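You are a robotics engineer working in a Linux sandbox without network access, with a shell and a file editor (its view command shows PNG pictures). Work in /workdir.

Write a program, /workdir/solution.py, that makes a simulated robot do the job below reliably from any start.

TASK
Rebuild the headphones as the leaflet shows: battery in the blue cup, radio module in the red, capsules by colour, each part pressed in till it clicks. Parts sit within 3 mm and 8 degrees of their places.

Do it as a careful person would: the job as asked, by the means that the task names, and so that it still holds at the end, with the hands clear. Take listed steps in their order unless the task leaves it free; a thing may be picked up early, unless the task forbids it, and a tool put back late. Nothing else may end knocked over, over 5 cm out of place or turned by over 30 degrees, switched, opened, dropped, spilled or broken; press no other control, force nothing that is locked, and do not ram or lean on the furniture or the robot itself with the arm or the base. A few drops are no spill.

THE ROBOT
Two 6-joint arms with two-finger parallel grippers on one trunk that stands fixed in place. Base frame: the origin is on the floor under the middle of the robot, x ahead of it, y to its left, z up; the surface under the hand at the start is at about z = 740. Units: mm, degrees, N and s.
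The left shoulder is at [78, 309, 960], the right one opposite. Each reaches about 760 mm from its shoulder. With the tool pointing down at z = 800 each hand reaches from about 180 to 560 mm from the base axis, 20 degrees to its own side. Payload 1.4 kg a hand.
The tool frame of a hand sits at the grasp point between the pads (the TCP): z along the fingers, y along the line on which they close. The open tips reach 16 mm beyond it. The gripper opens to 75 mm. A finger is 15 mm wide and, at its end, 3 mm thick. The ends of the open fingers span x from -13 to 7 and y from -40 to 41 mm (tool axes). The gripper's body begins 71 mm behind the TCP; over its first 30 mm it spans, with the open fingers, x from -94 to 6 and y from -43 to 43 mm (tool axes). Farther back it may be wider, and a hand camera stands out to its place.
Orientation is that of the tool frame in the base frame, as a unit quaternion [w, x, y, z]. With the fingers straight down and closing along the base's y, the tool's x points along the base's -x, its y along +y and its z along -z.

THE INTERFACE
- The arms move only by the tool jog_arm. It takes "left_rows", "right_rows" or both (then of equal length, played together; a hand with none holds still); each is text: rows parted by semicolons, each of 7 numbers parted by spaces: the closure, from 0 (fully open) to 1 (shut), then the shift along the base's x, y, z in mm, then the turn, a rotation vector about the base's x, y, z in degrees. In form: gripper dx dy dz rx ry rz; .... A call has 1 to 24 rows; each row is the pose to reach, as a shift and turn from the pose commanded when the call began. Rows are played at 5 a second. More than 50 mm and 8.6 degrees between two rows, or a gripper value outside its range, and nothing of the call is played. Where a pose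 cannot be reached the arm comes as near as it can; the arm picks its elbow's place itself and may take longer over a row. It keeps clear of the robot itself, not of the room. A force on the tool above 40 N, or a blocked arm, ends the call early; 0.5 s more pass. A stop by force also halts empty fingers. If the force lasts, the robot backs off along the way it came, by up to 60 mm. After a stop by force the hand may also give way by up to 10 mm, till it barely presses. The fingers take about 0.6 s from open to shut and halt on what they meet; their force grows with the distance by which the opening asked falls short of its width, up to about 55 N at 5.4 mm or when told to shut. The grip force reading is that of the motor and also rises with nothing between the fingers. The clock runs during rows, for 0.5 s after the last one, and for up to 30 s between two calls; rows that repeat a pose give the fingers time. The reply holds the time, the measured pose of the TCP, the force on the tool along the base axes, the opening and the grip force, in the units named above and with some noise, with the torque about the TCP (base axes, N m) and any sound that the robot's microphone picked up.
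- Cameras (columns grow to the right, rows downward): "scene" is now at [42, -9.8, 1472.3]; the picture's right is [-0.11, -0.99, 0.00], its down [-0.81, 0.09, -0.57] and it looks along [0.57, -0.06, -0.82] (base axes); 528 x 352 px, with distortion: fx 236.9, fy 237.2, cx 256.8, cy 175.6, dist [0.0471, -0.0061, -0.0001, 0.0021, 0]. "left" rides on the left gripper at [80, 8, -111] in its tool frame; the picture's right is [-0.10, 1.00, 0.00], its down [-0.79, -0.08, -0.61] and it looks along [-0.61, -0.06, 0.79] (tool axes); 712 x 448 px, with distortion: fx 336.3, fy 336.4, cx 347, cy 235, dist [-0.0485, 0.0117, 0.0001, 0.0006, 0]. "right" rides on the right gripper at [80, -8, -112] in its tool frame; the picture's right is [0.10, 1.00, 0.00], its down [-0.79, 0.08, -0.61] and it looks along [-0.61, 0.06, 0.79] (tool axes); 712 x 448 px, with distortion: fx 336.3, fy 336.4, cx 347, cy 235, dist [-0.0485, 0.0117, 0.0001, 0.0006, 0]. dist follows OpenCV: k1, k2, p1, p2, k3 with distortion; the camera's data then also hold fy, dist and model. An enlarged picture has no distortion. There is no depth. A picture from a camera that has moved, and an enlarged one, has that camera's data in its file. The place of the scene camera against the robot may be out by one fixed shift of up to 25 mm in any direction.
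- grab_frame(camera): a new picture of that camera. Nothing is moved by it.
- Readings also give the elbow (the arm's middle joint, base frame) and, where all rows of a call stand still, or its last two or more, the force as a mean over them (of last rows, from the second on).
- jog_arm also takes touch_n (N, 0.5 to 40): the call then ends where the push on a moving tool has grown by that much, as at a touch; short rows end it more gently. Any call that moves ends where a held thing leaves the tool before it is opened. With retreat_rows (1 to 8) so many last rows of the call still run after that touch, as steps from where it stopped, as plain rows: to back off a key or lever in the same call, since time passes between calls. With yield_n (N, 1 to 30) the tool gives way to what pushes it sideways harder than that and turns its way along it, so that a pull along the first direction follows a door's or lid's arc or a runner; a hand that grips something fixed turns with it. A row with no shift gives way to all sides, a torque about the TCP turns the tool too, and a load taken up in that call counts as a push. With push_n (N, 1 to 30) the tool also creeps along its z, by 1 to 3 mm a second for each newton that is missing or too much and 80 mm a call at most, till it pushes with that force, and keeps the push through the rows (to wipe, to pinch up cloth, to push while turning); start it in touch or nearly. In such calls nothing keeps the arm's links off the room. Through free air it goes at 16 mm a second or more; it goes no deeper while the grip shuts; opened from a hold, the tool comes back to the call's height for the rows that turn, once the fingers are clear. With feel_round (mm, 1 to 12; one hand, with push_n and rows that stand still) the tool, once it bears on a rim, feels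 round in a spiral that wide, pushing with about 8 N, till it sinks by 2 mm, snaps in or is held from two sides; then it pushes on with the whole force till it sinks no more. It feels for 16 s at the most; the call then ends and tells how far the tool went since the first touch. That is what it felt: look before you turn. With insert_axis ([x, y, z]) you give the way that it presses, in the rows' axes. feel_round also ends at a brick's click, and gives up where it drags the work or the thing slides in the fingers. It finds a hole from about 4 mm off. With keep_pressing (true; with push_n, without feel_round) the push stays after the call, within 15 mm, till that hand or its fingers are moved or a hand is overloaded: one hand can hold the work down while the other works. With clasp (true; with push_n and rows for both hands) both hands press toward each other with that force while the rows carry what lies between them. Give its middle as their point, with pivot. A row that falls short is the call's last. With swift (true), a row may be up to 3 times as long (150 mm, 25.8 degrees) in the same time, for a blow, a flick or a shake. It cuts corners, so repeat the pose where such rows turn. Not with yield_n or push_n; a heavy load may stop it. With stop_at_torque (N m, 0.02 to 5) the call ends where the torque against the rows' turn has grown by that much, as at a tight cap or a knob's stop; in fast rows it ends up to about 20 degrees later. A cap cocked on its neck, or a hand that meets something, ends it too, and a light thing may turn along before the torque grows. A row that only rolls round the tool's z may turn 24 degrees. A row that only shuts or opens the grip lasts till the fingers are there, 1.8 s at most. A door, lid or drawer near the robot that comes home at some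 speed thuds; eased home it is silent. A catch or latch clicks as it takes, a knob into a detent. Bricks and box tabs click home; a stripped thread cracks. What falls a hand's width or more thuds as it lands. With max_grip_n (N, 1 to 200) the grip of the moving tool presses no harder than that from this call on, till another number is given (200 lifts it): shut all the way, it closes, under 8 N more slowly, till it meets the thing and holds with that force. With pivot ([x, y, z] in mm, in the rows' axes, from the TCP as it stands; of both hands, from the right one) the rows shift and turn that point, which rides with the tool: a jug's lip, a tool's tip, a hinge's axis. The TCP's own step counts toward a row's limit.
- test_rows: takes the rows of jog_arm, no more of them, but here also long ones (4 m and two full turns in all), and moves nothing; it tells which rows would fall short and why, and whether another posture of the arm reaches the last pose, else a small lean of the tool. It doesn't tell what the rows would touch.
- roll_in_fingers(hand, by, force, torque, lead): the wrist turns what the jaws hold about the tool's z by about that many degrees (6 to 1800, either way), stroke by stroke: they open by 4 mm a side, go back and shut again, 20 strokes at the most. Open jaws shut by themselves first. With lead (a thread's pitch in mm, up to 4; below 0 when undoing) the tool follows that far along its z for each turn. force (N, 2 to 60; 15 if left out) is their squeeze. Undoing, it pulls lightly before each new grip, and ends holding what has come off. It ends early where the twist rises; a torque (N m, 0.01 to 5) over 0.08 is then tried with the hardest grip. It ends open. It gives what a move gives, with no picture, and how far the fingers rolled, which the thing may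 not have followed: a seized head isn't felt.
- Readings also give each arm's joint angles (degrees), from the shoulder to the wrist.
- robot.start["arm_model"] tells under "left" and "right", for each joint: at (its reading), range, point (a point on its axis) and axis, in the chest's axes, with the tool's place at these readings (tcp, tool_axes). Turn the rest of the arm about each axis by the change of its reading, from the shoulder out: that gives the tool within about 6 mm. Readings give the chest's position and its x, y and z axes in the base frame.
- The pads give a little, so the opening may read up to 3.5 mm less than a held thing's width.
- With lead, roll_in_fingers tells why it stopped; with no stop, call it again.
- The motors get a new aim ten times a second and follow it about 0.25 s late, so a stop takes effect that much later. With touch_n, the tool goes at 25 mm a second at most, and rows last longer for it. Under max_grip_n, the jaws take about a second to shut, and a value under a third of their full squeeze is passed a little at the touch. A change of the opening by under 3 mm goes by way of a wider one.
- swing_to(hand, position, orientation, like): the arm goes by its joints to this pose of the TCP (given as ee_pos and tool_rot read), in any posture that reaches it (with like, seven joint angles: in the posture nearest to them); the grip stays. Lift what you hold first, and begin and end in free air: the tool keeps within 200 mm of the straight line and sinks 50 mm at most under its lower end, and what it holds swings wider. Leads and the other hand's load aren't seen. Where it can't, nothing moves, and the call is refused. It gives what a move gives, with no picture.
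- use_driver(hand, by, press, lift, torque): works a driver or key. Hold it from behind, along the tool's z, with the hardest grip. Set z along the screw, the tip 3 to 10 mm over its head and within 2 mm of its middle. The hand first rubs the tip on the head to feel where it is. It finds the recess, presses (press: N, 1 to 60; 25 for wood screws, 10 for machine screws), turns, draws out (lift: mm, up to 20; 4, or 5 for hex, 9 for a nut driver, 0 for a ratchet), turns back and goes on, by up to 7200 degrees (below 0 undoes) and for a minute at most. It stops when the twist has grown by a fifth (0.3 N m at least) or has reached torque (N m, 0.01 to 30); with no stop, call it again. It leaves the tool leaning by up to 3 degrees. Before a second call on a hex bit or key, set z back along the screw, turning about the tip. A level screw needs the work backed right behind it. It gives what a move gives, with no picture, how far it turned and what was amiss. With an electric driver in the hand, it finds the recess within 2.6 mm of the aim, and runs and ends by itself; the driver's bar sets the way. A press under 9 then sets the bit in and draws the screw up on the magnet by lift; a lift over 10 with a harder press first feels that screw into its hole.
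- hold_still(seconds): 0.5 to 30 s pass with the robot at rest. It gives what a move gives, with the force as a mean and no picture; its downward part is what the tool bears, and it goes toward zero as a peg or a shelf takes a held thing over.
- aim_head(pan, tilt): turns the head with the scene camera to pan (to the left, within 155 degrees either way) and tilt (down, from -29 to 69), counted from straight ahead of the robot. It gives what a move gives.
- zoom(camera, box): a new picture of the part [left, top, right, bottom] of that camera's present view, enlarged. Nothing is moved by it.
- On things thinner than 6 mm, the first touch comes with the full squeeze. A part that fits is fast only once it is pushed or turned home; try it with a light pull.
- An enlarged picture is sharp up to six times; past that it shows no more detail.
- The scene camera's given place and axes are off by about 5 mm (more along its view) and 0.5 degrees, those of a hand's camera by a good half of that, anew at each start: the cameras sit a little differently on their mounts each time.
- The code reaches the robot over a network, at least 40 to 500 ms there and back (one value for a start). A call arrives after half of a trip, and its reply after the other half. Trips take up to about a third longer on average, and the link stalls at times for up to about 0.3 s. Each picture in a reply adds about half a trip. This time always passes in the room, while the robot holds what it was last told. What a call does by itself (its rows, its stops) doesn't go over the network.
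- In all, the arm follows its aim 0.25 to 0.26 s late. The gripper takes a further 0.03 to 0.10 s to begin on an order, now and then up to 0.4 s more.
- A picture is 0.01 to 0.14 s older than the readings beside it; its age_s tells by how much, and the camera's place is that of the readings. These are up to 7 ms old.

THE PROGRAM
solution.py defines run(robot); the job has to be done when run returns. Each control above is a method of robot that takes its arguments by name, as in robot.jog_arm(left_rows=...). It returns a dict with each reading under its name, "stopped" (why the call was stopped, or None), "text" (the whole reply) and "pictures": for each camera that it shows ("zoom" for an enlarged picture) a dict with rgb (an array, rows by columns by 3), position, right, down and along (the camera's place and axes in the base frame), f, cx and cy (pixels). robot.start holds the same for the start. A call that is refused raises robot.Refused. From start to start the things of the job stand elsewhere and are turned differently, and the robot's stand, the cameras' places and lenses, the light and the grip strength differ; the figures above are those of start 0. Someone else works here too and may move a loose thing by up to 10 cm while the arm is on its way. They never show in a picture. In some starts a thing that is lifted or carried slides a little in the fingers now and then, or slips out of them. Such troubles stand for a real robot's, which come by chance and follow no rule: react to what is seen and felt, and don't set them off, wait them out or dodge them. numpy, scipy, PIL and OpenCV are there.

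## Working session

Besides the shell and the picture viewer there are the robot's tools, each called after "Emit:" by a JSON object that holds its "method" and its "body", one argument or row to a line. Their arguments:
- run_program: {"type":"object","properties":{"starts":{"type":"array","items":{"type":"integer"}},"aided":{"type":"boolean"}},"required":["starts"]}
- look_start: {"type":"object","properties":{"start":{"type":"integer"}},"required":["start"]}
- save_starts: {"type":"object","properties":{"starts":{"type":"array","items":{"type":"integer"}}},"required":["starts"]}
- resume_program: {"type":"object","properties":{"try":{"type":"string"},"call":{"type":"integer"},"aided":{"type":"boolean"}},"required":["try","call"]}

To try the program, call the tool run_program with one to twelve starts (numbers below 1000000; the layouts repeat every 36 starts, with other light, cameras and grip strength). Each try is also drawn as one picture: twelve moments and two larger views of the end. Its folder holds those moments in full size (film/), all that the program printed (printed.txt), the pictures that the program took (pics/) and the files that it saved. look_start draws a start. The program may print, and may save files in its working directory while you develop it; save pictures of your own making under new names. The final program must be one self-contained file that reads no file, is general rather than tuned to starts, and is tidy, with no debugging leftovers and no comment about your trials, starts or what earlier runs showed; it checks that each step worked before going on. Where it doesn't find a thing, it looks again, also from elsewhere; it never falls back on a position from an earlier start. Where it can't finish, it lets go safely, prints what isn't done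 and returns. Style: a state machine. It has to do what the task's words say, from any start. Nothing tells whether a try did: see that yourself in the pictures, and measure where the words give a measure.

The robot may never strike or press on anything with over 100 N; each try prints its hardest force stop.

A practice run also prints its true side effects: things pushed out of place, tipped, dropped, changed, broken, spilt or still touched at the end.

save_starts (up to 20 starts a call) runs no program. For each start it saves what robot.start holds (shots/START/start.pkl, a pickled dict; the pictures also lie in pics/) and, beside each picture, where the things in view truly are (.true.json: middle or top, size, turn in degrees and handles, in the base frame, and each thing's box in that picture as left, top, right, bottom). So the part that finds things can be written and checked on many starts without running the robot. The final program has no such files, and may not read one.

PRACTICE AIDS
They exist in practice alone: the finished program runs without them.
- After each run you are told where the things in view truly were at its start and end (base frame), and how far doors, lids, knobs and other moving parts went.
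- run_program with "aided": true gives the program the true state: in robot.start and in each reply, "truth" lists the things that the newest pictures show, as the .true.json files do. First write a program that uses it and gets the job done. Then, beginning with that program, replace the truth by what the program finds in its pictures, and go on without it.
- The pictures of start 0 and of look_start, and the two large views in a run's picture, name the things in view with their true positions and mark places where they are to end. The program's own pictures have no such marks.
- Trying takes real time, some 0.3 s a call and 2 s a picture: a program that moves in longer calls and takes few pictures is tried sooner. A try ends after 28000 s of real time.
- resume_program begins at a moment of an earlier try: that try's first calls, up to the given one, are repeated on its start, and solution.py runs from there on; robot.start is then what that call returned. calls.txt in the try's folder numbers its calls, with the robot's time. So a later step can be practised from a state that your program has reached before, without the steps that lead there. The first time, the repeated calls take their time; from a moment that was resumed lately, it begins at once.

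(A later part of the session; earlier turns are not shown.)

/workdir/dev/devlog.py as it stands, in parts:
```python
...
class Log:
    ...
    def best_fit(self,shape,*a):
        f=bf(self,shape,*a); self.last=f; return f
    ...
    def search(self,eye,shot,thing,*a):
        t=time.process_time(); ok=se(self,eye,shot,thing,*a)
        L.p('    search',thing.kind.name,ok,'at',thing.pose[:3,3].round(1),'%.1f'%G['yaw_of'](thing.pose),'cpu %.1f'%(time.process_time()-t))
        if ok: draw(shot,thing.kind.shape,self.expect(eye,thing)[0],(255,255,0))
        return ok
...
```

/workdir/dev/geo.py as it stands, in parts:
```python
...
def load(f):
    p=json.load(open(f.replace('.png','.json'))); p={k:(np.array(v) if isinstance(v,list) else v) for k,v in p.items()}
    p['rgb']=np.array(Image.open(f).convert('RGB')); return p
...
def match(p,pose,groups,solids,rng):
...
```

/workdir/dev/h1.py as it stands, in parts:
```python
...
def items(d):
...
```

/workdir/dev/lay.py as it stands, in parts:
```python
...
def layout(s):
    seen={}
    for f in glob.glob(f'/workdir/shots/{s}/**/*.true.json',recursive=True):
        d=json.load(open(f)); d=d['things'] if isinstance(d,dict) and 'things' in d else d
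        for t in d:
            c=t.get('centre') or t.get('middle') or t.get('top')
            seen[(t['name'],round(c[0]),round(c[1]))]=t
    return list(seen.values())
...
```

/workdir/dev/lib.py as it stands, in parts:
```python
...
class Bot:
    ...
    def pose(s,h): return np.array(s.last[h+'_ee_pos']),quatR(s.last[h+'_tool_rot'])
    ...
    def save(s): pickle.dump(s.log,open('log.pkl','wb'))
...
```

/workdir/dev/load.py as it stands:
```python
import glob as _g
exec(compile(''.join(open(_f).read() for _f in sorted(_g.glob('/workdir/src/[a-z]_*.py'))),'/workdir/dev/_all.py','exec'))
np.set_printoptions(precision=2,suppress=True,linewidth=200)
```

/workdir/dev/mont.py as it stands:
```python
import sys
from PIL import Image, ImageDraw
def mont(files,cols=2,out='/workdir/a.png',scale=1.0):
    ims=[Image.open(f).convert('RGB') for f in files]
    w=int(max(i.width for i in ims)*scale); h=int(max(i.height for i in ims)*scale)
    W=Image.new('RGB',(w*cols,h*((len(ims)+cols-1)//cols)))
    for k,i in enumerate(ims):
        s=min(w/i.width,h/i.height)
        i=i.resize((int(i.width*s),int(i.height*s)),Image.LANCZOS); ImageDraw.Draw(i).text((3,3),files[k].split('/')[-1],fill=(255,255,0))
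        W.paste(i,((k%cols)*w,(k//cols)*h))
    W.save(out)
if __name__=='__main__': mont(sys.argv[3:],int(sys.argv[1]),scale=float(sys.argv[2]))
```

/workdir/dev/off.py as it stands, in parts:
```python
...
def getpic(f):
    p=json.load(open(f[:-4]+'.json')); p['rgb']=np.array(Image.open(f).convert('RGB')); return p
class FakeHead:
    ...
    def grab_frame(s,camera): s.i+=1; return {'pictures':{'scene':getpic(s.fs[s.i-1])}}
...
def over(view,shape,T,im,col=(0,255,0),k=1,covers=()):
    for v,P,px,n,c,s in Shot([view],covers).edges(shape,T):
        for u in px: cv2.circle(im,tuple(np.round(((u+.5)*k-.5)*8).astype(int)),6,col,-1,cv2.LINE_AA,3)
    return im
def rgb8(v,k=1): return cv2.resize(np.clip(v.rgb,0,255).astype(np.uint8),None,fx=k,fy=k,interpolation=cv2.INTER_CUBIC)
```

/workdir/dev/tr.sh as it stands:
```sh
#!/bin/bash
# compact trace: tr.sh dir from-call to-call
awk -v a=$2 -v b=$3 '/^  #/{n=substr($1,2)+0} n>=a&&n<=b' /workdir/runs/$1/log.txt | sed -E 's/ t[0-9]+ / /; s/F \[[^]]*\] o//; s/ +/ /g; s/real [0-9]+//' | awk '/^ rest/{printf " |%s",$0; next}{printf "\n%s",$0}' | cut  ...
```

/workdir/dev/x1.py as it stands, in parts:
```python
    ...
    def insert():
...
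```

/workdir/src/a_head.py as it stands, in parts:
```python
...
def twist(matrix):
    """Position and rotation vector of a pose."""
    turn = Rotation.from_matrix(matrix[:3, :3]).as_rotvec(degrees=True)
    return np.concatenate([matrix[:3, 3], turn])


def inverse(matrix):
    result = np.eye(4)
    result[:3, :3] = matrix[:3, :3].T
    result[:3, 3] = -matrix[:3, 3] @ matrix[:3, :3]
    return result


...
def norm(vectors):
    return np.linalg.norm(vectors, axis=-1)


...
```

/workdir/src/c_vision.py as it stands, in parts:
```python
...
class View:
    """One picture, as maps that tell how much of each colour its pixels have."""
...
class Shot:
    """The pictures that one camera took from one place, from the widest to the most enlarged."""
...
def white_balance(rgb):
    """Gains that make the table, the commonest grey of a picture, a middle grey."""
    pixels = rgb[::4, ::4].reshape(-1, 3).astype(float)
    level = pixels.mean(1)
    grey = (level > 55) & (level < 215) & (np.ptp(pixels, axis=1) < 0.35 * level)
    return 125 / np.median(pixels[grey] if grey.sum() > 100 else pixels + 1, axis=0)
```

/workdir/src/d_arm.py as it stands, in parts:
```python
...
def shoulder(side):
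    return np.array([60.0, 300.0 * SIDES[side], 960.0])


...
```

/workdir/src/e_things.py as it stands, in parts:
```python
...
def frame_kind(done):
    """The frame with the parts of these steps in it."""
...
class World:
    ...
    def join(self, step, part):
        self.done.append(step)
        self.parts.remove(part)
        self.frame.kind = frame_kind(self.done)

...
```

View /workdir/a.png

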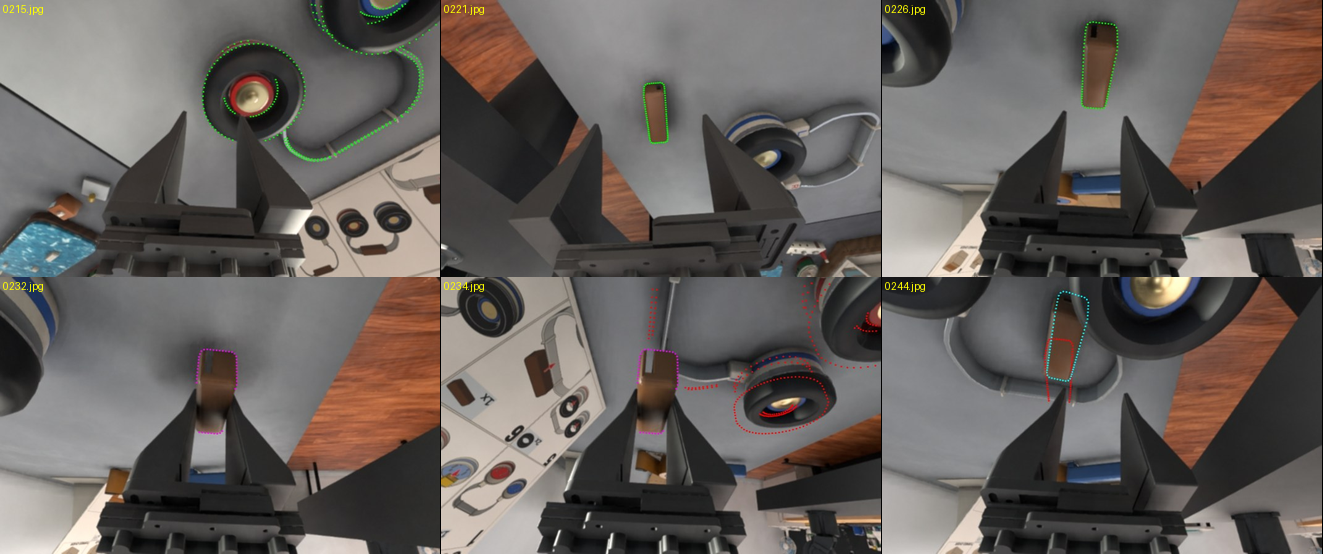

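```bash
cd /workdir; python3 dev/mont.py 2 1.0 runs/020_start2/ov/{0226,0232,0234,0244}.jpg
```

```text
(no output)
```

View /workdir/a.png

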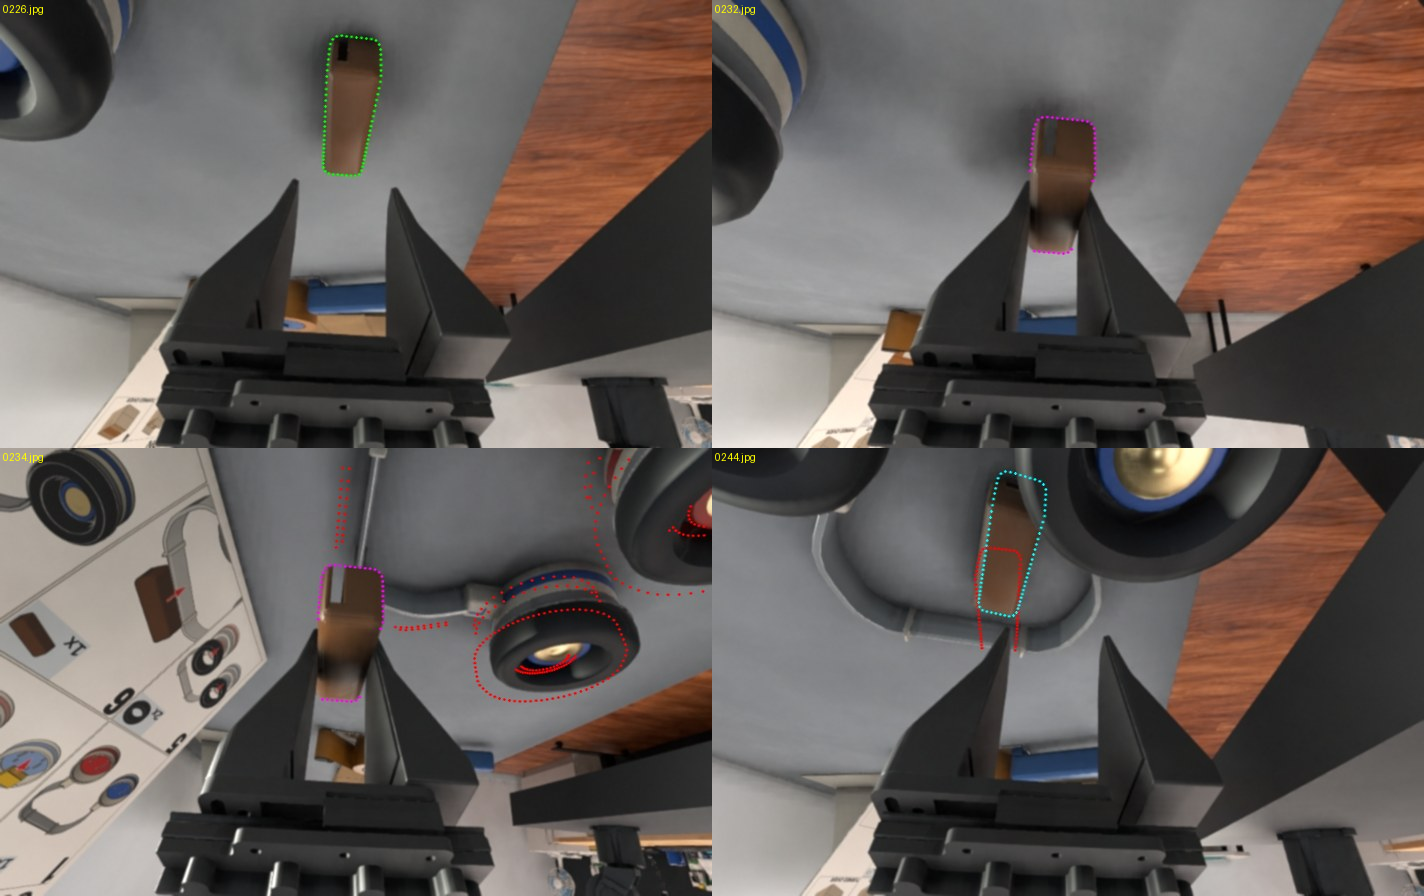

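```bash
cd /workdir; cat > solution.py <<'E'
def run(robot):
    for c in ('right','scene'):
        r=robot.grab_frame(camera=c)
        print([(t['name'],t['centre'],t.get('yaw'),t.get('tilt')) for t in r['truth'] if 'headphone' in t['name']])
E
```

```text
(no output)
```

Emit:
{"method": "resume_program", "body": {
  "try": "020_start2",
  "call": 232,
  "aided": true
}}

```text
start 2: the program ran to its end; ended at 440 s after 2 calls; force stops 0; side effects: wj cushion is still touched; picture: runs/023_start2/film.png
truly, at the start (base frame, mm): bare headphone frame middle [468.0, -113.0, 753.0], turned -90.0 degrees; headphone battery middle [304.0, -56.0, 746.0], turned 81.0 degrees; radio module middle [237.0, -102.0, 746.0], turned -166.0 degrees; baffle ring middle [395.0, 145.0, 748.0], turned 65.0 degrees; blue speaker capsule middle [261.0, 124.0, 748.0], turned -25.0 degrees; ear pad middle [535.0, 82.0, 753.0], turned -70.0 degrees; baffle ring middle [359.0, -312.0, 748.0], turned 50.0 degrees; red speaker capsule middle [250.0, -242.0, 748.0], turned 75.0 degrees; ear pad middle [490.0, -298.0, 753.0], turned 168.0 degrees; headband cushion middle [299.0, 32.0, 753.0], turned -104.0 degrees; wheelhouse roof middle [395.0, -472.0, 751.0], turned -70.0 degrees; wheelhouse middle [380.0, -545.0, 755.0], turned -105.0 degrees; deckhouse middle [525.0, -515.0, 755.0], turned -28.0 degrees; blue tape gun middle [414.0, 349.0, 769.0], turned 10.0 degrees
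truly, at the end (base frame, mm): bare headphone frame middle [470.0, -118.0, 753.0], turned -88.0 degrees; headphone battery middle [412.0, -57.0, 751.0], turned 92.0 degrees; radio module middle [417.0, -183.0, 751.0], turned -88.0 degrees; baffle ring middle [412.0, -57.0, 769.0], turned 100.0 degrees; blue speaker capsule middle [412.0, -57.0, 778.0], turned -95.0 degrees; ear pad middle [412.0, -57.0, 788.0], turned -96.0 degrees; baffle ring middle [417.0, -183.0, 769.0], turned -5.0 degrees; red speaker capsule middle [417.0, -183.0, 778.0], turned -16.0 degrees; ear pad middle [417.0, -183.0, 788.0], turned 176.0 degrees; headband cushion middle [296.0, 30.0, 766.0], turned -104.0 degrees; brown carton right bottom flap middle [310.0, 560.0, 744.0], turned to -0.0 degrees (shut 90.0, open 0.0); brown carton back bottom flap middle [306.0, 590.0, 751.0], turned to 0.0 degrees (shut 90.0, open 0.0); brown carton right wall middle [390.0, 560.0, 744.0], turned to 2.0 degrees (shut 90.0, open 0.0); brown carton back wall middle [390.0, 590.0, 751.0], turned to 178.0 degrees (shut 90.0, open 0.0); brown carton front bottom flap middle [306.0, 730.0, 742.0], turned to 0.0 degrees (shut 90.0, open 0.0); brown carton back top flap middle [474.0, 590.0, 751.0], turned to 0.0 degrees (shut 90.0, open 0.0)
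truly, parts that move: brown carton back bottom flap turns from 90 (shut) to 0 (open) degrees: 0 at the start, 0 to 0 on the way, 0 at the end; brown carton front bottom flap turns from 90 (shut) to 0 (open) degrees: 0 at the start, 0 to 0 on the way, 0 at the end; brown carton left bottom flap turns from 90 (shut) to 0 (open) degrees: 0 at the start, 0 to 0 on the way, 0 at the end; brown carton left wall turns from 90 (shut) to 0 (open) degrees: 2 at the start, 2 to 2 on the way, 2 at the end; brown carton left top flap turns from 90 (shut) to 0 (open) degrees: 0 at the start, 0 to 0 on the way, 0 at the end; brown carton right bottom flap turns from 90 (shut) to 0 (open) degrees: -0 at the start, -0 to -0 on the way, -0 at the end; brown carton right wall turns from 90 (shut) to 0 (open) degrees: 2 at the start, 2 to 2 on the way, 2 at the end; brown carton back wall turns from 90 (shut) to 0 (open) degrees: 178 at the start, 178 to 178 on the way, 178 at the end
[('bare headphone frame', [470.0, -118.0, 753.0], -88.0, 0), ('headphone battery', [412.0, -57.0, 751.0], 92.0, 0)]
[('bare headphone frame', [470.0, -118.0, 753.0], -88.0, 0), ('headphone battery', [412.0, -57.0, 751.0], 92.0, 0)]
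```

```bash
cd /workdir; cat solution.py; ls runs | tail -3
```

```text
def run(robot):
    for c in ('right','scene'):
        r=robot.grab_frame(camera=c)
        print([(t['name'],t['centre'],t.get('yaw'),t.get('tilt')) for t in r['truth'] if 'headphone' in t['name']])
021_start8
022_start8
023_start2
```

Emit:
{"method": "resume_program", "body": {
  "try": "020_start2",
  "call": 233,
  "aided": true
}}

```text
start 2: the simulator could not run this start; take another
```

Emit:
{"method": "resume_program", "body": {
  "try": "020_start2",
  "call": 233,
  "aided": true
}}

```text
start 2: the program ran to its end; ended at 445 s after 2 calls; force stops 0; side effects: wj cushion is still touched; picture: runs/025_start2/film.png
truly, at the start (base frame, mm): bare headphone frame middle [468.0, -113.0, 753.0], turned -90.0 degrees; headphone battery middle [304.0, -56.0, 746.0], turned 81.0 degrees; radio module middle [237.0, -102.0, 746.0], turned -166.0 degrees; baffle ring middle [395.0, 145.0, 748.0], turned 65.0 degrees; blue speaker capsule middle [261.0, 124.0, 748.0], turned -25.0 degrees; ear pad middle [535.0, 82.0, 753.0], turned -70.0 degrees; baffle ring middle [359.0, -312.0, 748.0], turned 50.0 degrees; red speaker capsule middle [250.0, -242.0, 748.0], turned 75.0 degrees; ear pad middle [490.0, -298.0, 753.0], turned 168.0 degrees; headband cushion middle [299.0, 32.0, 753.0], turned -104.0 degrees; wheelhouse roof middle [395.0, -472.0, 751.0], turned -70.0 degrees; wheelhouse middle [380.0, -545.0, 755.0], turned -105.0 degrees; deckhouse middle [525.0, -515.0, 755.0], turned -28.0 degrees; blue tape gun middle [414.0, 349.0, 769.0], turned 10.0 degrees
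truly, at the end (base frame, mm): bare headphone frame middle [470.0, -118.0, 753.0], turned -88.0 degrees; headphone battery middle [412.0, -57.0, 751.0], turned 92.0 degrees; radio module middle [417.0, -183.0, 751.0], turned -88.0 degrees; baffle ring middle [412.0, -57.0, 769.0], turned 100.0 degrees; blue speaker capsule middle [412.0, -57.0, 778.0], turned -95.0 degrees; ear pad middle [412.0, -57.0, 788.0], turned -96.0 degrees; baffle ring middle [417.0, -183.0, 769.0], turned -5.0 degrees; red speaker capsule middle [417.0, -183.0, 778.0], turned -16.0 degrees; ear pad middle [417.0, -183.0, 788.0], turned 176.0 degrees; headband cushion middle [552.0, -121.0, 823.0], turned -88.0 degrees; headphone leaflet middle [749.0, -110.0, 873.0], turned -87.0 degrees; brown carton right bottom flap middle [310.0, 560.0, 744.0], turned to -0.0 degrees (shut 90.0, open 0.0); brown carton back bottom flap middle [306.0, 590.0, 751.0], turned to 0.0 degrees (shut 90.0, open 0.0); brown carton right wall middle [390.0, 560.0, 744.0], turned to 2.0 degrees (shut 90.0, open 0.0); brown carton back wall middle [390.0, 590.0, 751.0], turned to 178.0 degrees (shut 90.0, open 0.0); brown carton front bottom flap middle [306.0, 730.0, 742.0], turned to 0.0 degrees (shut 90.0, open 0.0)
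truly, parts that move: brown carton back bottom flap turns from 90 (shut) to 0 (open) degrees: 0 at the start, 0 to 0 on the way, 0 at the end; brown carton front bottom flap turns from 90 (shut) to 0 (open) degrees: 0 at the start, 0 to 0 on the way, 0 at the end; brown carton left bottom flap turns from 90 (shut) to 0 (open) degrees: 0 at the start, 0 to 0 on the way, 0 at the end; brown carton left wall turns from 90 (shut) to 0 (open) degrees: 2 at the start, 2 to 2 on the way, 2 at the end; brown carton left top flap turns from 90 (shut) to 0 (open) degrees: 0 at the start, 0 to 0 on the way, 0 at the end; brown carton back top flap turns from 90 (shut) to 0 (open) degrees: 0 at the start, 0 to 0 on the way, 0 at the end; brown carton right bottom flap turns from 90 (shut) to 0 (open) degrees: -0 at the start, -0 to -0 on the way, -0 at the end; brown carton right wall turns from 90 (shut) to 0 (open) degrees: 2 at the start, 2 to 2 on the way, 2 at the end
[('bare headphone frame', [470.0, -118.0, 753.0], -88.0, 0), ('headphone battery', [412.0, -57.0, 751.0], 92.0, 0), ('headphone leaflet', [749.0, -110.0, 873.0], -87.0, 0)]
[('bare headphone frame', [470.0, -118.0, 753.0], -88.0, 0), ('headphone battery', [412.0, -57.0, 751.0], 92.0, 0), ('headphone leaflet', [749.0, -110.0, 873.0], -87.0, 0)]
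```

```bash
cd /workdir; ls runs/025_start2/pics; cat dev/sv.py; cat dev/off.py; python3 - <<'E'
import pickle
r=pickle.load(open('/workdir/runs/020_start2/recs.pkl','rb'))
for x in r:
    if x[0] in(232,234): print(x[0],x[1],x[2].round(2).tolist(),len(x[3]),x[4])
E
```

```text
274_right.json
274_right.png
275_scene.json
275_scene.png
import sys; sys.path.insert(0,'/workdir/dev')
from load import *
import pickle,glob,re
KEY={'frame':'frame','battery':'battery','radio module':'radio','baffle ring':'baffle','blue capsule':'blue speaker','red capsule':'red speaker','ear pad':'ear pad','cushion':'cushion'}
def origin(t):
    c=t['centre']; T=flat(c[0],c[1],t['yaw']); return T@pose((0,-56,0)) if 'frame' in t['name'] else T
if __name__=='__main__':
  for d in sorted(glob.glob(f'/workdir/runs/{sys.argv[1]}_*')):
    T=pickle.load(open(d+'/truth.pkl','rb')); txt=open(d+'/log.txt').read(); F=eval(txt[txt.index('FOUND')+5:])
    from lay import layout
    T=layout(int(d.split('start')[1])); e=[]
    for n,xy,y in F:
        t=min([t for t in T if KEY[n] in t['name']],key=lambda t:norm(origin(t)[:2,3]-xy)); e.append((n,xy-origin(t)[:2,3],wrapped(y-t['yaw'],360 if n=='frame' else 180) if n in('frame','battery','radio module','cushion') else 0))
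    m=np.median([x[1] for x in e],0)
    print(d[-7:],len(F),m.round(),' '.join('%s %.0f/%.0f'%(n[:3],norm(x-m),y) for n,x,y in e),'cpu %.1f'%sum(map(float,re.findall(r'cpu ([\d.]+)',txt))))
import sys; sys.path.insert(0,'/workdir/dev')
import load
from load import *
import json,glob,pickle
from PIL import Image
def getpic(f):
    p=json.load(open(f[:-4]+'.json')); p['rgb']=np.array(Image.open(f).convert('RGB')); return p
class FakeHead:
    def __init__(s,d,first=0):
        s.fs=[f for f in sorted(glob.glob(d+'/pics/*.png'),key=lambda f:int(f.split('/')[-1].split('_')[0])) if 'scene' in f or 'zoom' in f]
        z=[i for i,f in enumerate(s.fs) if 'zoom' in f]; s.i=z[first*4]-1
    def grab_frame(s,camera): s.i+=1; return {'pictures':{'scene':getpic(s.fs[s.i-1])}}
    def zoom(s,camera,box): s.i+=1; return {'pictures':{'zoom':getpic(s.fs[s.i-1])}}
def over(view,shape,T,im,col=(0,255,0),k=1,covers=()):
    for v,P,px,n,c,s in Shot([view],covers).edges(shape,T):
        for u in px: cv2.circle(im,tuple(np.round(((u+.5)*k-.5)*8).astype(int)),6,col,-1,cv2.LINE_AA,3)
    return im
def rgb8(v,k=1): return cv2.resize(np.clip(v.rgb,0,255).astype(np.uint8),None,fx=k,fy=k,interpolation=cv2.INTER_CUBIC)
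232 held cushion [[0.09, -1.0, -0.04, -0.78], [-0.43, -0.07, 0.9, -29.6], [-0.9, -0.07, -0.44, 155.66], [0.0, 0.0, 0.0, 1.0]] 7 0.9285714285714286
234 held cushion [[0.09, -1.0, -0.04, -0.83], [-0.43, -0.07, 0.9, -29.56], [-0.9, -0.07, -0.44, 155.67], [0.0, 0.0, 0.0, 1.0]] 7 0.9047619047619048
234 frame8 [[0.09, -1.0, -0.03, 145.83], [-0.45, -0.07, 0.89, -86.52], [-0.89, -0.07, -0.45, 198.44], [0.0, 0.0, 0.0, 1.0]] 8 0.07723577235772358
```

```bash
cd /workdir; cat > dev/q1.py <<'E'
from off import *
p=getpic('/workdir/runs/025_start2/pics/274_right.png')
r=[x for x in pickle.load(open('/workdir/runs/020_start2/recs.pkl','rb')) if x[0]==234][-1]
steps=[s for st in STAGES for s in st]
kind=frame_kind(steps[:-1])
v=View(p,white_balance(p['rgb'])); shot=Shot([v],r[3])
ims=[]
for reach,sp in ((15,[8,8,3,1,1,2]),(24,[10,10,6,2,2,3])):
    spread=np.diag(np.square(sp,dtype=float))
    rng=np.random.default_rng(0)
    starts=[r[2]]+[r[2]@pose(s[:3],s[3:]) for s in rng.multivariate_normal(np.zeros(6),spread,12)*(0,0,1,1,1,1)]
    f=shot.best_fit(kind.shape,starts,reach,r[2],spread)
    print(f.share,f.count,twist(inverse(r[2])@f.pose))
    ims.append(over(v,kind.shape,f.pose,rgb8(v),covers=r[3]))
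Image.fromarray(np.hstack(ims)).save('/workdir/a.png')
E
cd dev; python3 q1.py; grep -n "confirm frame" ../runs/020_start2/log.txt | cut -c1-140 | head -8
```

```text
0.8024193548387096 199 [  0.81 -14.81  -7.44  -2.81  -0.68   0.19]
0.808 202 [ -0.54 -16.3   -8.69  -2.99  -0.33   0.01]
22:    confirm frame True share 0.88 n 337 chi 3 [-20.6   3.1  -3.3  -2.2   2.8   1.7] at [ 416.  -119.6  740. ] -90.0
25:    confirm frame True share 0.82 n 343 chi 2 [-0.7  0.5  1.5  0.2 -0.  -0.1] at [ 415.9 -119.9  740. ] -90.0
28:    confirm frame True share 0.89 n 397 chi 2 [ 0.3  0.7 -0.5 -0.2 -0.1 -0.1] at [ 416.8 -120.   740. ] -90.0
34:    confirm frame True share 0.82 n 353 chi 2 [-1.2 -8.8 -1.7 -2.9 -0.6 -0.3] at [ 419.6 -117.7  740. ] -89.9
37:    confirm frame True share 0.85 n 302 chi 3 [-2.2 -1.5  0.2 -0.2  0.2  0.3] at [ 419.3 -117.5  740. ] -89.9
40:    confirm frame True share 0.85 n 349 chi 2 [-1.9  0.1  0.2  0.1  0.1  0.1] at [ 419.4 -117.3  740. ] -89.9
61:    confirm frame True share 0.82 n 143 chi 1 [-0.1  0.   0.6  0.2  0.1  0.1] at [ 419.  -117.7  740. ] -89.9
66:    confirm frame True share 0.85 n 141 chi 1 [-0.1  0.4  0.1  0.1  0.1 -0. ] at [ 419.1 -117.6  740. ] -89.9
```

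View /workdir/a.png

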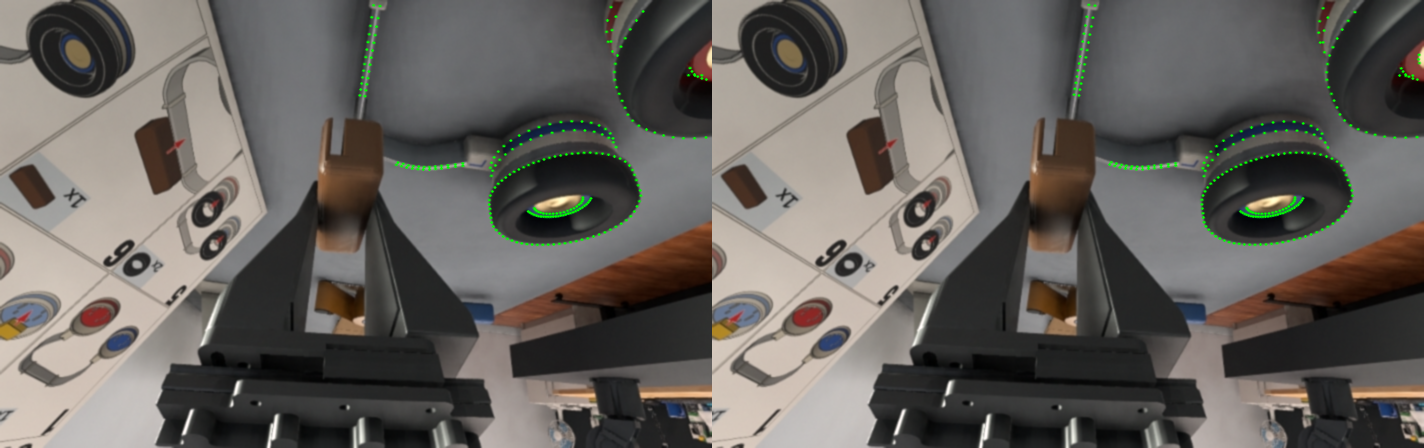

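```bash
cd /workdir; python3 - <<'E'
import re,glob,numpy as np
for d in sorted(glob.glob('runs/020_*')):
    st='';last='';ap=''
    for l in open(d+'/log.txt'):
        if l.startswith('STATE'):
            st=l.split()[1]
            if st=='approach': ap=' '.join(l.split()[4:10])
        if re.match(r'  #\d+ t',l): last=l.split()[0]+' '+l[l.index(']')+1:].split('F')[0]
        m=re.search(r'confirm (.*) (True|False) share (\S+) n (\d+) chi (\S+) \[(.*?)\]',l)
        if m and st not in('set_up','calibrate','hunt','review'):
            v=np.array(m[6].split(),float)
            if np.hypot(v[3],v[4])>0.9 and m[1]=='frame' or float(m[5])>14: print(d[-7:],st,ap[:40],last,m[1],m[2],m[3],m[5],v)
E
```

```text
start13 align left battery 34 pitch 26 blue #73   [553.8, 59.5, 774.6]  frame True 0.74 25 [ 2.9  9.6 -0.2 -0.   0.1  1.5]
start13 align left battery 34 pitch 26 blue #102   [564.4, 55.9, 775.2]  frame False 0.76 36 [ 4.7 11.4  0.4  0.   0.1 -0.3]
_start2 find_slot right cushion 22.8 pitch 26 #253   [317.3, 69.1, 859.6]  cushion True 0.69 26 [-2.2  2.6  0.2  0.1  0.2 -0.9]
```

```bash
cd /workdir; python3 - <<'E'
import json,sys
sys.path.insert(0,'dev')
from off import *
p=getpic('/workdir/runs/025_start2/pics/274_right.png'); print({k:v for k,v in p.items() if k!='rgb'})
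E
grep -n "#233" -A1 runs/020_start2/log.txt; sed -n 1,5p runs/025_start2/calls.txt; ls runs/025_start2
```

```text
{'position': [571.0, -244.9, 905.5], 'right': [-0.9929, -0.1187, 0.0056], 'down': [-0.049, 0.4513, 0.891], 'along': [-0.1083, 0.8844, -0.4539], 'f': 336.3, 'cx': 347.0, 'cy': 235.0, 'fy': 336.4, 'dist': [-0.0485, 0.0117, 0.0001, 0.0006, 0], 'model': 'radial', 'age_s': 0.103}
484:  #233 t443 r n20 [1.00 257.6 -144.3 58.3 1.5 0.6 15.9]  [556.7, -124.3, 839.6] F [3.3, 0.9, 0.3] o 22.3  
485-STATE align real 410
1 1.3 s aim_head
2 7.1 s jog_arm
3 9.2 s jog_arm
4 13.6 s jog_arm
5 14.0 s grab_frame
calls.txt
film
film.png
pics
printed.txt
solution.py
```

```bash
cd /workdir; dev/tr.sh 020_start19 215 246 190 | head -70
```

```text
 #215 grab_frame right
 confirm ear pad True share 0.86 n 80 chi 5 [-2. -0.5 -0.6 -0. -0.1 0. ] at [ 775.6 -256.7 740. ] -0.6
 #216 r n4 [0.76 -0.3 3.4 -30.9 -0.0 0.5 0.1] [757.8, -258.5, 785.2] 17.7 
 #217 grab_frame right
 confirm ear pad True share 0.95 n 69 chi 1 [-0.1 0.5 0.2 -0. -0.2 0. ] at [ 775.6 -256.7 740. ] -0.4
STATE grasp 
 #218 r n6 [0.76 1.5 2.9 -20.3 0.1 -0.5 0.4] [764.2, -255.9, 775.5] 17.7 
 #219 r n2 [0.76 -2.9 -0.2 -7.1 -0.1 1.0 0.2] [765.5, -255.7, 775.5] 17.4 
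 #220 r n3 [0.76 -3.8 -0.6 -7.1 -0.1 1.2 0.0] [766.0, -255.8, 775.2] 17.4 
 #221 r n3 [0.76 -4.1 -0.7 -6.8 -0.2 1.2 0.0] [766.5, -255.3, 774.2] 17.5 
 #222 r n2 [0.76 0.0 0.0 15.3 0.0 0.0 0.0] [763.1, -255.8, 775.8] 17.5 
 #223 r n3 [0.76 0.0 0.0 0.0 0.0 0.0 0.0] [763.1, -255.8, 775.6] 17.5 
 #224 r n6 [0.76 12.2 -0.4 58.4 0.4 -3.4 -0.5] [759.8, -255.8, 808.7] 17.7 
STATE plan 
STATE approach  right ear pad 0 pitch -50 None [-123. -67. 0. 0. 0. 0.]
 #225 r n24 [0.76 -89.5 -5.5 36.6 -47.6 37.5 87.2] [671.2, -259.7, 853.2] 17.7 
 #226 grab_frame right
 confirm ear pad True share 0.91 n 68 chi 9 [-1.8 0.5 -1.3 -0.1 0.1 0. ] at [ 775.2 -256.6 740. ] -0.4
 #227 r n24 [0.76 36.8 0.5 -24.9 -40.7 -13.7 46.2] [669.9, -260.8, 851.0] 17.7 
 #228 grab_frame right
 confirm ear pad True share 0.87 n 65 chi 1 [-0. 1.1 0.2 -0. -0.1 0. ] at [ 775.2 -256.6 740. ] -0.4
STATE grasp 
 #229 r n24 [0.76 18.1 0.5 -17.8 -20.5 -6.8 23.4] [668.5, -260.3, 844.4] 17.7 
 #230 r n3 [0.76 0.0 0.0 0.0 0.0 0.0 0.0] [668.5, -260.3, 844.3] 17.7 
 #231 r n5 [0.76 -0.1 0.1 45.0 -0.0 -0.0 0.0] [666.6, -260.2, 850.0] 17.7 
STATE plan 
STATE approach  right ear pad 0 pitch -50 None [-140. -8. 0. 0. 0. 0.]
 #232 r n14 [0.76 93.1 4.0 -40.0 8.5 -16.1 -32.2] [760.0, -257.4, 818.7] 17.7 
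 #233 grab_frame right
 confirm ear pad True share 0.84 n 77 chi 10 [-1.6 0.7 -0.4 -0.1 -0.2 0. ] at [ 775. -256.5 740. ] -0.3
 #234 r n4 [0.76 -1.4 1.8 -30.9 0.6 0.1 -0.1] [759.8, -255.9, 789.2] 17.7 
 #235 grab_frame right
 confirm ear pad True share 0.93 n 77 chi 3 [-0.3 1.2 -0.1 -0.1 -0.2 0. ] at [ 774.9 -256.4 740. ] -0.2
STATE grasp 
 #236 r n7 [0.76 -2.4 1.6 -25.3 0.4 0.6 0.1] [762.7, -254.8, 775.6] 17.3 
 #237 r n2 [0.76 -2.8 -0.5 -7.4 -0.1 1.1 0.2] [764.1, -254.8, 775.4] 17.3 
 #238 r n3 [0.76 -3.8 -0.5 -7.3 -0.1 1.2 0.1] [764.4, -255.2, 774.8] 17.3 
 #239 r n3 [0.76 -4.0 -0.8 -6.9 -0.2 1.1 -0.0] [765.2, -256.7, 774.7] 17.3 
 #240 r n3 [0.76 0.0 0.0 21.8 0.0 0.0 0.0] [757.3, -254.6, 775.9] 17.3 
 #241 r n3 [0.76 0.0 0.0 0.0 0.0 0.0 0.0] [756.2, -254.5, 776.1] 17.7 
 #242 r n6 [0.76 10.6 1.3 58.5 0.2 -3.6 -0.3] [753.7, -253.6, 810.4] 17.7 
STATE plan 
STATE approach  right ear pad 0 pitch 50 None [-123. -67. 0. 0. 0. 0.]
 #243 r n24 [0.76 -86.5 -6.0 35.6 -47.2 37.2 87.6] [668.7, -257.4, 859.5] 17.7 
 #244 grab_frame right
 confirm ear pad False share 0.49 n 40 chi -1 [-2. 0.7 -2. 0. 0.4 -0. ] at [ 774.9 -256.4 740. ] -0.2
 search ear pad True at [ 769.7 -255.2 740. ] 1.8 cpu 0.0
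 #245 r n24 [0.76 35.7 -0.0 -27.2 -40.5 -14.5 46.5] [667.7, -257.5, 857.0] 17.7 
 #246 grab_frame right
 confirm ear pad True share 0.88 n 69 chi 1 [-0.3 0.5 -0.4 0. 0.1 -0. ] at [ 769.7 -254.9 740. ] 1.5
STATE grasp 
```

```bash
cd /workdir; cat dev/lay.py | head -30; cat dev/p1.py; python3 - <<'E'
import sys; sys.path.insert(0,'/workdir/dev')
from load import *
from lay import layout
for i in range(24):
    T=layout(i); 
    print(i,[ (t['name'][:3],t['centre'][:2],int(min(norm(np.array(t['centre'][:2])-shoulder(s)[:2]) for s in SIDES))) for t in T if 'ear pad' in t['name'] and min(norm(np.array(t['centre'][:2])-shoulder(s)[:2]) for s in SIDES)>600], [(t['centre'][:2],t['yaw']) for t in T if 'frame' in t['name']])
E
```

```text
import sys; sys.path.insert(0,'/workdir/dev')
from load import *
import json,glob
def layout(s):
    seen={}
    for f in glob.glob(f'/workdir/shots/{s}/**/*.true.json',recursive=True):
        d=json.load(open(f)); d=d['things'] if isinstance(d,dict) and 'things' in d else d
        for t in d:
            c=t.get('centre') or t.get('middle') or t.get('top')
            seen[(t['name'],round(c[0]),round(c[1]))]=t
    return list(seen.values())
def ok(h,T):
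    for dz in(0,45):
        P=Posture(h,nudged(T,np.array([0,0,dz,0,0,0.])))
        if not(P.span<508 and P.angles[2]<160 and P.angles[3]<85 and abs(P.angles[5])<112): return False
    return True
def minp(h,xy,z,yaws,wall=0):
    for p in range(0,50,5):
        for y in yaws:
            for s in((1,-1) if wall else(0,)):
                T=tool_pose((*xy,z),y,p)@pose((0,s*wall,-12))
                if ok(h,T): return p
    return 99
if __name__=='__main__':
  for s in range(24):
    L=layout(s); F=[t for t in L if 'frame' in t['name']][0]; W=flat(*F['centre'][:2],F['yaw'])@pose((0,-56,0)); fy=F['yaw']
    row='%2d F(%d,%d,%d) '%(s,*W[:2,3],fy); allr=range(-180,180,20)
    for name,seat,z,wall in(('battery',(-63,0),10,0),('radio',(63,0),10,0),('ring',None,30,30),('blue speaker',(-63,0),42,0),('red speaker',(63,0),42,0),('ear pad',None,52,37),('cushion',(0,150),15,0)):
        for t in sorted([t for t in L if name in t['name']],key=lambda t:-t['centre'][1]):
            c=t['centre']; o=[]
from off import *
from lay import layout
from sv import KEY,origin
import time
def world(st):
    W=World(Belief()); T=layout(st); used=[]
    for p in [W.frame]+W.parts:
        c=[t for t in T if KEY[p.kind.name] in t['name'] and id(t) not in used]
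        if c: used.append(id(c[0])); p.put(origin(c[0]),np.zeros(6))
    W.mark_ground(); return W
def pitch(m): return np.degrees(np.arccos(-m.hold[2,2]))*(1 if m.hold[2,0]<=1e-6 else -1)
def sim(st,seed=0,W=None):
    W=W or world(st); P=Planner(W); steps=[s for g in STAGES for s in g]; o=[]; t0=time.time(); rs=np.random.default_rng(seed+st)
    c=[p for p in W.parts if p.kind is CUSHION][0]
    if seed%2: c.put(c.pose@pose(turn=(0,0,180)),np.zeros(6))
    while steps and len(o)<18:
        if not any(p.found for p in W.parts if p.kind is steps[0].kind): steps.pop(0); o.append('missing'); continue
        m=P.next_move(steps)
        if not m: o.append('FAIL'+steps[0].kind.name); break
        if m.step: o.append('%s%d'%(m.side[0],round(pitch(m)))+('x' if m.width==34 else '')); W.join(steps.pop(0),m.thing)
        else:
            g=gap(m.thing.pose,m.goal); o.append('[%s %s %s%d %d,%d,%d%s]'%('pull' if m.width==0 else 'move',m.thing.kind.name[:5],m.side[0],round(pitch(m)),g[0],g[1],g[5],'')); m.thing.put(m.goal,np.zeros(6))
    print(st,' '.join(o),'%.0fs'%(time.time()-t0),flush=True)
if __name__=='__main__':
    for st in range(24): sim(st,st//2)
0 [] [([492.0, -20.0], -84.0)]
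1 [('ear', [655.0, 166.0], 609)] [([486.0, -57.0], -83.0)]
2 [] [([468.0, -113.0], -90.0)]
3 [('ear', [679.0, 260.0], 620), ('ear', [701.0, -177.0], 652)] [([575.0, 10.0], 6.0)]
4 [] [([469.0, 25.0], -83.0)]
5 [] [([478.0, 28.0], -83.0)]
6 [] [([575.0, -19.0], 3.0)]
7 [] [([514.0, -50.0], -84.0)]
8 [('ear', [679.0, 167.0], 633), ('ear', [718.0, -209.0], 664)] [([583.0, -11.0], -89.0)]
9 [] [([574.0, -11.0], 8.0)]
10 [] [([556.0, -98.0], -88.0)]
11 [] [([564.0, -96.0], -92.0)]
12 [] [([491.0, -49.0], 92.0)]
13 [('ear', [680.0, 210.0], 626), ('ear', [664.0, -188.0], 614)] [([620.0, -2.0], -89.0)]
14 [] [([472.0, -97.0], -81.0)]
15 [] [([503.0, -70.0], -87.0)]
16 [] [([560.0, 85.0], 164.0)]
17 [] [([482.0, 40.0], 1.0)]
18 [('ear', [672.0, 153.0], 629), ('ear', [700.0, -264.0], 641)] [([649.0, -42.0], -83.0)]
19 [('ear', [660.0, 201.0], 608), ('ear', [774.0, -259.0], 715)] [([581.0, -77.0], -71.0)]
20 [('ear', [657.0, 187.0], 607)] [([562.0, -8.0], -86.0)]
21 [] [([577.0, -79.0], -88.0)]
22 [] [([504.0, -2.0], -98.0)]
23 [] [([451.0, 0.0], -90.0)]
```

```bash
cd /workdir; dev/tr.sh 020_start8 328 372 220 | head -70; grep -n "#22[579]" runs/020_start19/log.txt | cut -c1-600
```

```text
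 #328 grab_frame left
 held True share 0.73 n 55 change [-0.2 0. -0. 0. -0. -0.1] vs nominal [-0.5 -0. 0.1 -0. 0.1 -1. ]
 confirm frame True share 0.80 n 112 chi 1 [ 0.6 -0.2 0.1 0.1 -0.1 -0.2] at [525.5 -21.7 740. ] -89.0
STATE insert 
 #329 l n1 [1.00 0.5 -0.5 -2.0 0.0 0.0 0.0] [498.1, 56.2, 815.4] 19.4  | rest [-0. -1.1 -5.1 -0.1 -0.1 -0.4] lag [-1. 1.1 -0.8]
 #330 l n1 [1.00 -0.0 -0.7 -2.0 0.0 0.0 0.0] [498.5, 55.6, 814.4] 19.4  | rest [-0.5 -0.6 -4. -0. -0. -0.4] lag [-0.6 1.2 0.2]
 #331 l n1 [1.00 -0.3 -0.4 -2.0 0.0 0.0 0.0] [498.7, 54.8, 813.0] 19.4  | rest [-0.9 -0.1 -2.7 -0. -0. -0.4] lag [-0.1 0.7 0.8]
 #332 l n1 [1.00 -0.5 -0.1 -2.0 0.0 0.0 0.0] [499.2, 54.4, 811.8] 19.4  | rest [-1.7 0. -1.5 -0.2 -0.1 -0.3] lag [0.9 0.4 1.6]
 #333 l n1 [1.00 -1.0 0.0 -2.0 0.0 0.0 0.0] [500.7, 53.2, 811.0] 19.4 ['heard: snap'] | rest [-3.1 0.9 -0.4 0. 0.4 -0.3] lag [ 3.4 -0.8 2.8]
 #334 l n3 [0.49 0.0 0.0 0.0 0.0 0.0 0.0] [500.2, 53.6, 810.8] 38.7 
 #335 l n5 [0.49 3.1 -0.1 47.6 0.0 -0.1 0.2] [500.1, 54.0, 851.5] 38.7 
STATE inspect 
 #336 grab_frame left
 confirm ear pad True share 0.64 n 61 chi 2 [ 2.3 -1.2 0.6 -1. 0.9 0. ] at [526.1 40.1 776.1] -8.9
 confirm frame True share 0.85 n 146 chi 2 [ 1.3 2.6 0.2 0.1 -0. 0.2] at [527.6 -22.7 740. ] -88.8
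 CLICKED True off [-0.3 -0.2 0.4 -1. 1. -0.2]
 TRUTH bare headphone frame [589.0, -15.0, 753.0] -88.0 0 [740.0, 766.0] [ 0. 56. 13.]
 TRUTH ear pad [531.0, 46.0, 788.0] 68.0 0 [775.0, 801.0] [-63. 0.2 48. ]
STATE plan 
STATE approach  right ear pad 0 pitch 38 None [-139. -18. 0. 0. 0. 0.]
 #337 l n24 [0.49 -155.1 436.8 80.6 -1.9 8.3 -4.8] [345.7, 490.3, 934.6] 38.7 
 #338 l n10 [0.49 -101.4 42.6 5.9 -0.4 2.4 -1.5] [244.3, 533.7, 940.8] 38.7 
 #339 r n24 [0.76 379.3 185.0 -65.5 -39.4 -4.6 106.3] [634.1, -345.2, 878.6] 18.2 
 #340 r n10 [0.76 71.0 133.3 -49.9 -2.0 -9.2 30.2] [708.5, -211.2, 835.3] 18.2 
 #341 grab_frame right
 confirm ear pad True share 0.93 n 86 chi 2 [ 0.2 0.4 -1.1 -0.1 0.1 -0. ] at [ 710.5 -216.6 740. ] -18.3
 #342 r n4 [0.76 0.3 1.1 -30.6 -0.1 0.8 0.6] [707.4, -211.1, 801.3] 18.2 
 #343 grab_frame right
 confirm ear pad True share 0.95 n 73 chi 2 [-0.2 -0.8 -0.5 -0.2 0. 0. ] at [ 710.5 -216.6 740. ] -18.1
STATE grasp 
 #344 r n6 [0.76 -0.3 -0.6 -20.3 -0.2 0.2 -0.2] [709.1, -209.7, 787.8] 18.2 
 #345 r n2 [0.76 -0.5 -0.4 -4.3 -0.1 0.1 -0.0] [710.6, -208.6, 787.4] 18.2 
 #346 r n2 [0.76 -1.6 -1.1 -3.9 -0.1 0.5 -0.0] [711.6, -211.0, 786.6] 18.2 
 #347 r n2 [0.76 -2.2 -0.5 -3.3 -0.1 0.5 -0.0] [712.7, -209.6, 786.7] 18.1 
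 #348 r n3 [0.76 0.0 0.0 0.0 0.0 0.0 0.0] [712.6, -209.6, 786.5] 18.1 
 #349 r n6 [0.76 8.3 3.3 58.7 0.5 -2.5 0.3] [709.6, -209.6, 818.5] 18.2 
STATE plan 
STATE approach  right ear pad 0 pitch -38 None [-139. -18. 0. 0. 0. 0.]
 #350 r n24 [0.76 -91.9 -13.7 40.1 37.0 41.0 -94.0] [619.7, -221.7, 872.8] 18.2 
 #351 grab_frame right
 confirm ear pad False share 0.13 n 10 chi -1 [ 0.2 -0. 0.2 0. -0. 0. ] at [ 710.5 -216.6 740. ] -18.1
 search ear pad False at [ 710.5 -216.6 740. ] -18.1 cpu 0.1
STATE plan 
STATE hunt 
 #352 r n24 [0.76 -362.4 -307.0 71.9 28.3 0.1 -100.5] [596.8, -227.7, 834.1] 18.2 stopped in row 1 (right hand): the force on the tool passed its limit at 40 N (the readings are from after the stop); the commanded pose i
 #353 grab_frame scene
 confirm frame True share 0.84 n 503 chi 2 [ 0.2 -0. -0.1 0.2 0.2 0. ] at [527.6 -22.8 740. ] -88.8
 confirm ear pad False share 0.11 n 10 chi -1 [ 0. -0. 0. -0. -0. -0.] at [ 710.5 -216.6 740. ] -18.1
 confirm cushion True share 0.99 n 71 chi 1 [ 0. 0.1 0. -0.1 0. 0.1] at [404.2 -45. 740. ] -13.3
 search ear pad False at [ 710.5 -216.6 740. ] -18.1 cpu 0.1
 search ear pad False at [ 710.5 -216.6 740. ] -18.1 cpu 0.2
STATE plan 
STATE scan 
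 #358 r n22 [0.00 3.4 3.3 15.6 35.7 -16.8 -44.8] [613.1, -221.8, 866.5] 75.1 ['stops so far: 1, the hardest at 40 N']
 #359 grab_frame right
 search ear pad False at [ 710.5 -216.6 740. ] -18.1 cpu 0.1
 #360 r n19 [0.00 -9.5 -148.8 -16.9 -5.1 1.9 45.4] [597.9, -372.7, 844.9] 75.1 ['stops so far: 1, the hardest at 40 N']
 #361 grab_frame right
 search ear pad True at [ 712. -213.4 740. ] -35.6 cpu 0.1
STATE plan 
STATE approach  right ear pad 0 pitch 38 None [-139. -18. 0. 0. 0. 0.]
 #362 r n24 [0.76 21.2 93.5 19.2 26.0 23.2 -73.5] [618.6, -279.6, 865.9] 17.8 ['stops so far: 1, the hardest at 40 N']
 #363 r n17 [0.76 89.9 69.7 -35.5 18.4 -9.3 -48.3] [710.0, -208.3, 831.4] 17.8 ['stops so far: 1, the hardest at 40 N']
 #364 grab_frame right
 confirm ear pad True share 0.92 n 84 chi 3 [ 0.2 -4.5 0.5 -0.1 -0.1 -0. ] at [ 709.7 -216.7 740. ] -35.8
 #365 r n4 [0.76 -3.5 -4.5 -24.3 0.3 0.6 -0.2] [706.1, -212.4, 807.3] 17.8 ['stops so far: 1, the hardest at 40 N']
 #366 grab_frame right
 confirm ear pad True share 0.93 n 71 chi 1 [ 0.7 -0.8 0.2 0. -0. 0. ] at [ 709.7 -217. 740. ] -35.6
STATE grasp 
464:  #225 t314 r n24 [0.76 -89.5 -5.5 36.6 -47.6 37.5 87.2]  [671.2, -259.7, 853.2] F [5.6, 0.3, -2.4] o 17.7  
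467:  #227 t315 r n24 [0.76 36.8 0.5 -24.9 -40.7 -13.7 46.2]  [669.9, -260.8, 851.0] F [-3.5, 0.4, 2.4] o 17.7  
471:  #229 t316 r n24 [0.76 18.1 0.5 -17.8 -20.5 -6.8 23.4]  [668.5, -260.3, 844.4] F [0.6, -0.4, 0.0] o 17.7  
```

```bash
cd /workdir; grep -h "#352" runs/020_start8/log.txt; cat > solution.py <<'E'
import numpy as np
def show(r):
    print(r['stopped'],'|',' // '.join(l for l in r['text'].split('\n') if not l.startswith(('left','chest','head','right_w','right_ft','right_gr','right_op','right_el'))))
def run(robot):
    # long call, then a null call
    r=robot.jog_arm(right_rows=';'.join('0 %f 0 %f 0 0 0'%(8*i,-4*i) for i in range(1,21))); show(r)
    r=robot.jog_arm(right_rows='0 0 0 0 0 0 0;0 0 0 0 0 0 0'); show(r)
    r=robot.jog_arm(right_rows='0 0 0 0 0 0 0;0 0 0 0 0 0 0'); show(r)
    r=robot.jog_arm(right_rows=';'.join('0 %f 0 0 0 0 0'%(12*i) for i in range(1,21))); show(r)
    r=robot.jog_arm(right_rows='0 0 0 0 0 0 0;0 0 0 0 0 0 0'); show(r)
    r=robot.jog_arm(right_rows='0 -20 0 0 0 0 0;0 -40 0 0 0 0 0'); show(r)
    r=robot.jog_arm(right_rows='0 0 0 0 0 0 0;0 0 0 0 0 0 0'); show(r)
E
```

```text
  #352 t576 r n24 [0.76 -362.4 -307.0 71.9 28.3 0.1 -100.5]  [596.8, -227.7, 834.1] F [8.6, 2.1, -2.1] o 18.2 stopped in row 1 (right hand): the force on the tool passed its limit at 40 N (the readings are from after the stop); the commanded pose is now the measured one ['stops so far: 1, the hardest at 40 N', 'stopped in row 1 (right hand): the force on the tool passed its limit at 40 N (the readings are from after the stop); the commanded pose is now the measured one']
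```

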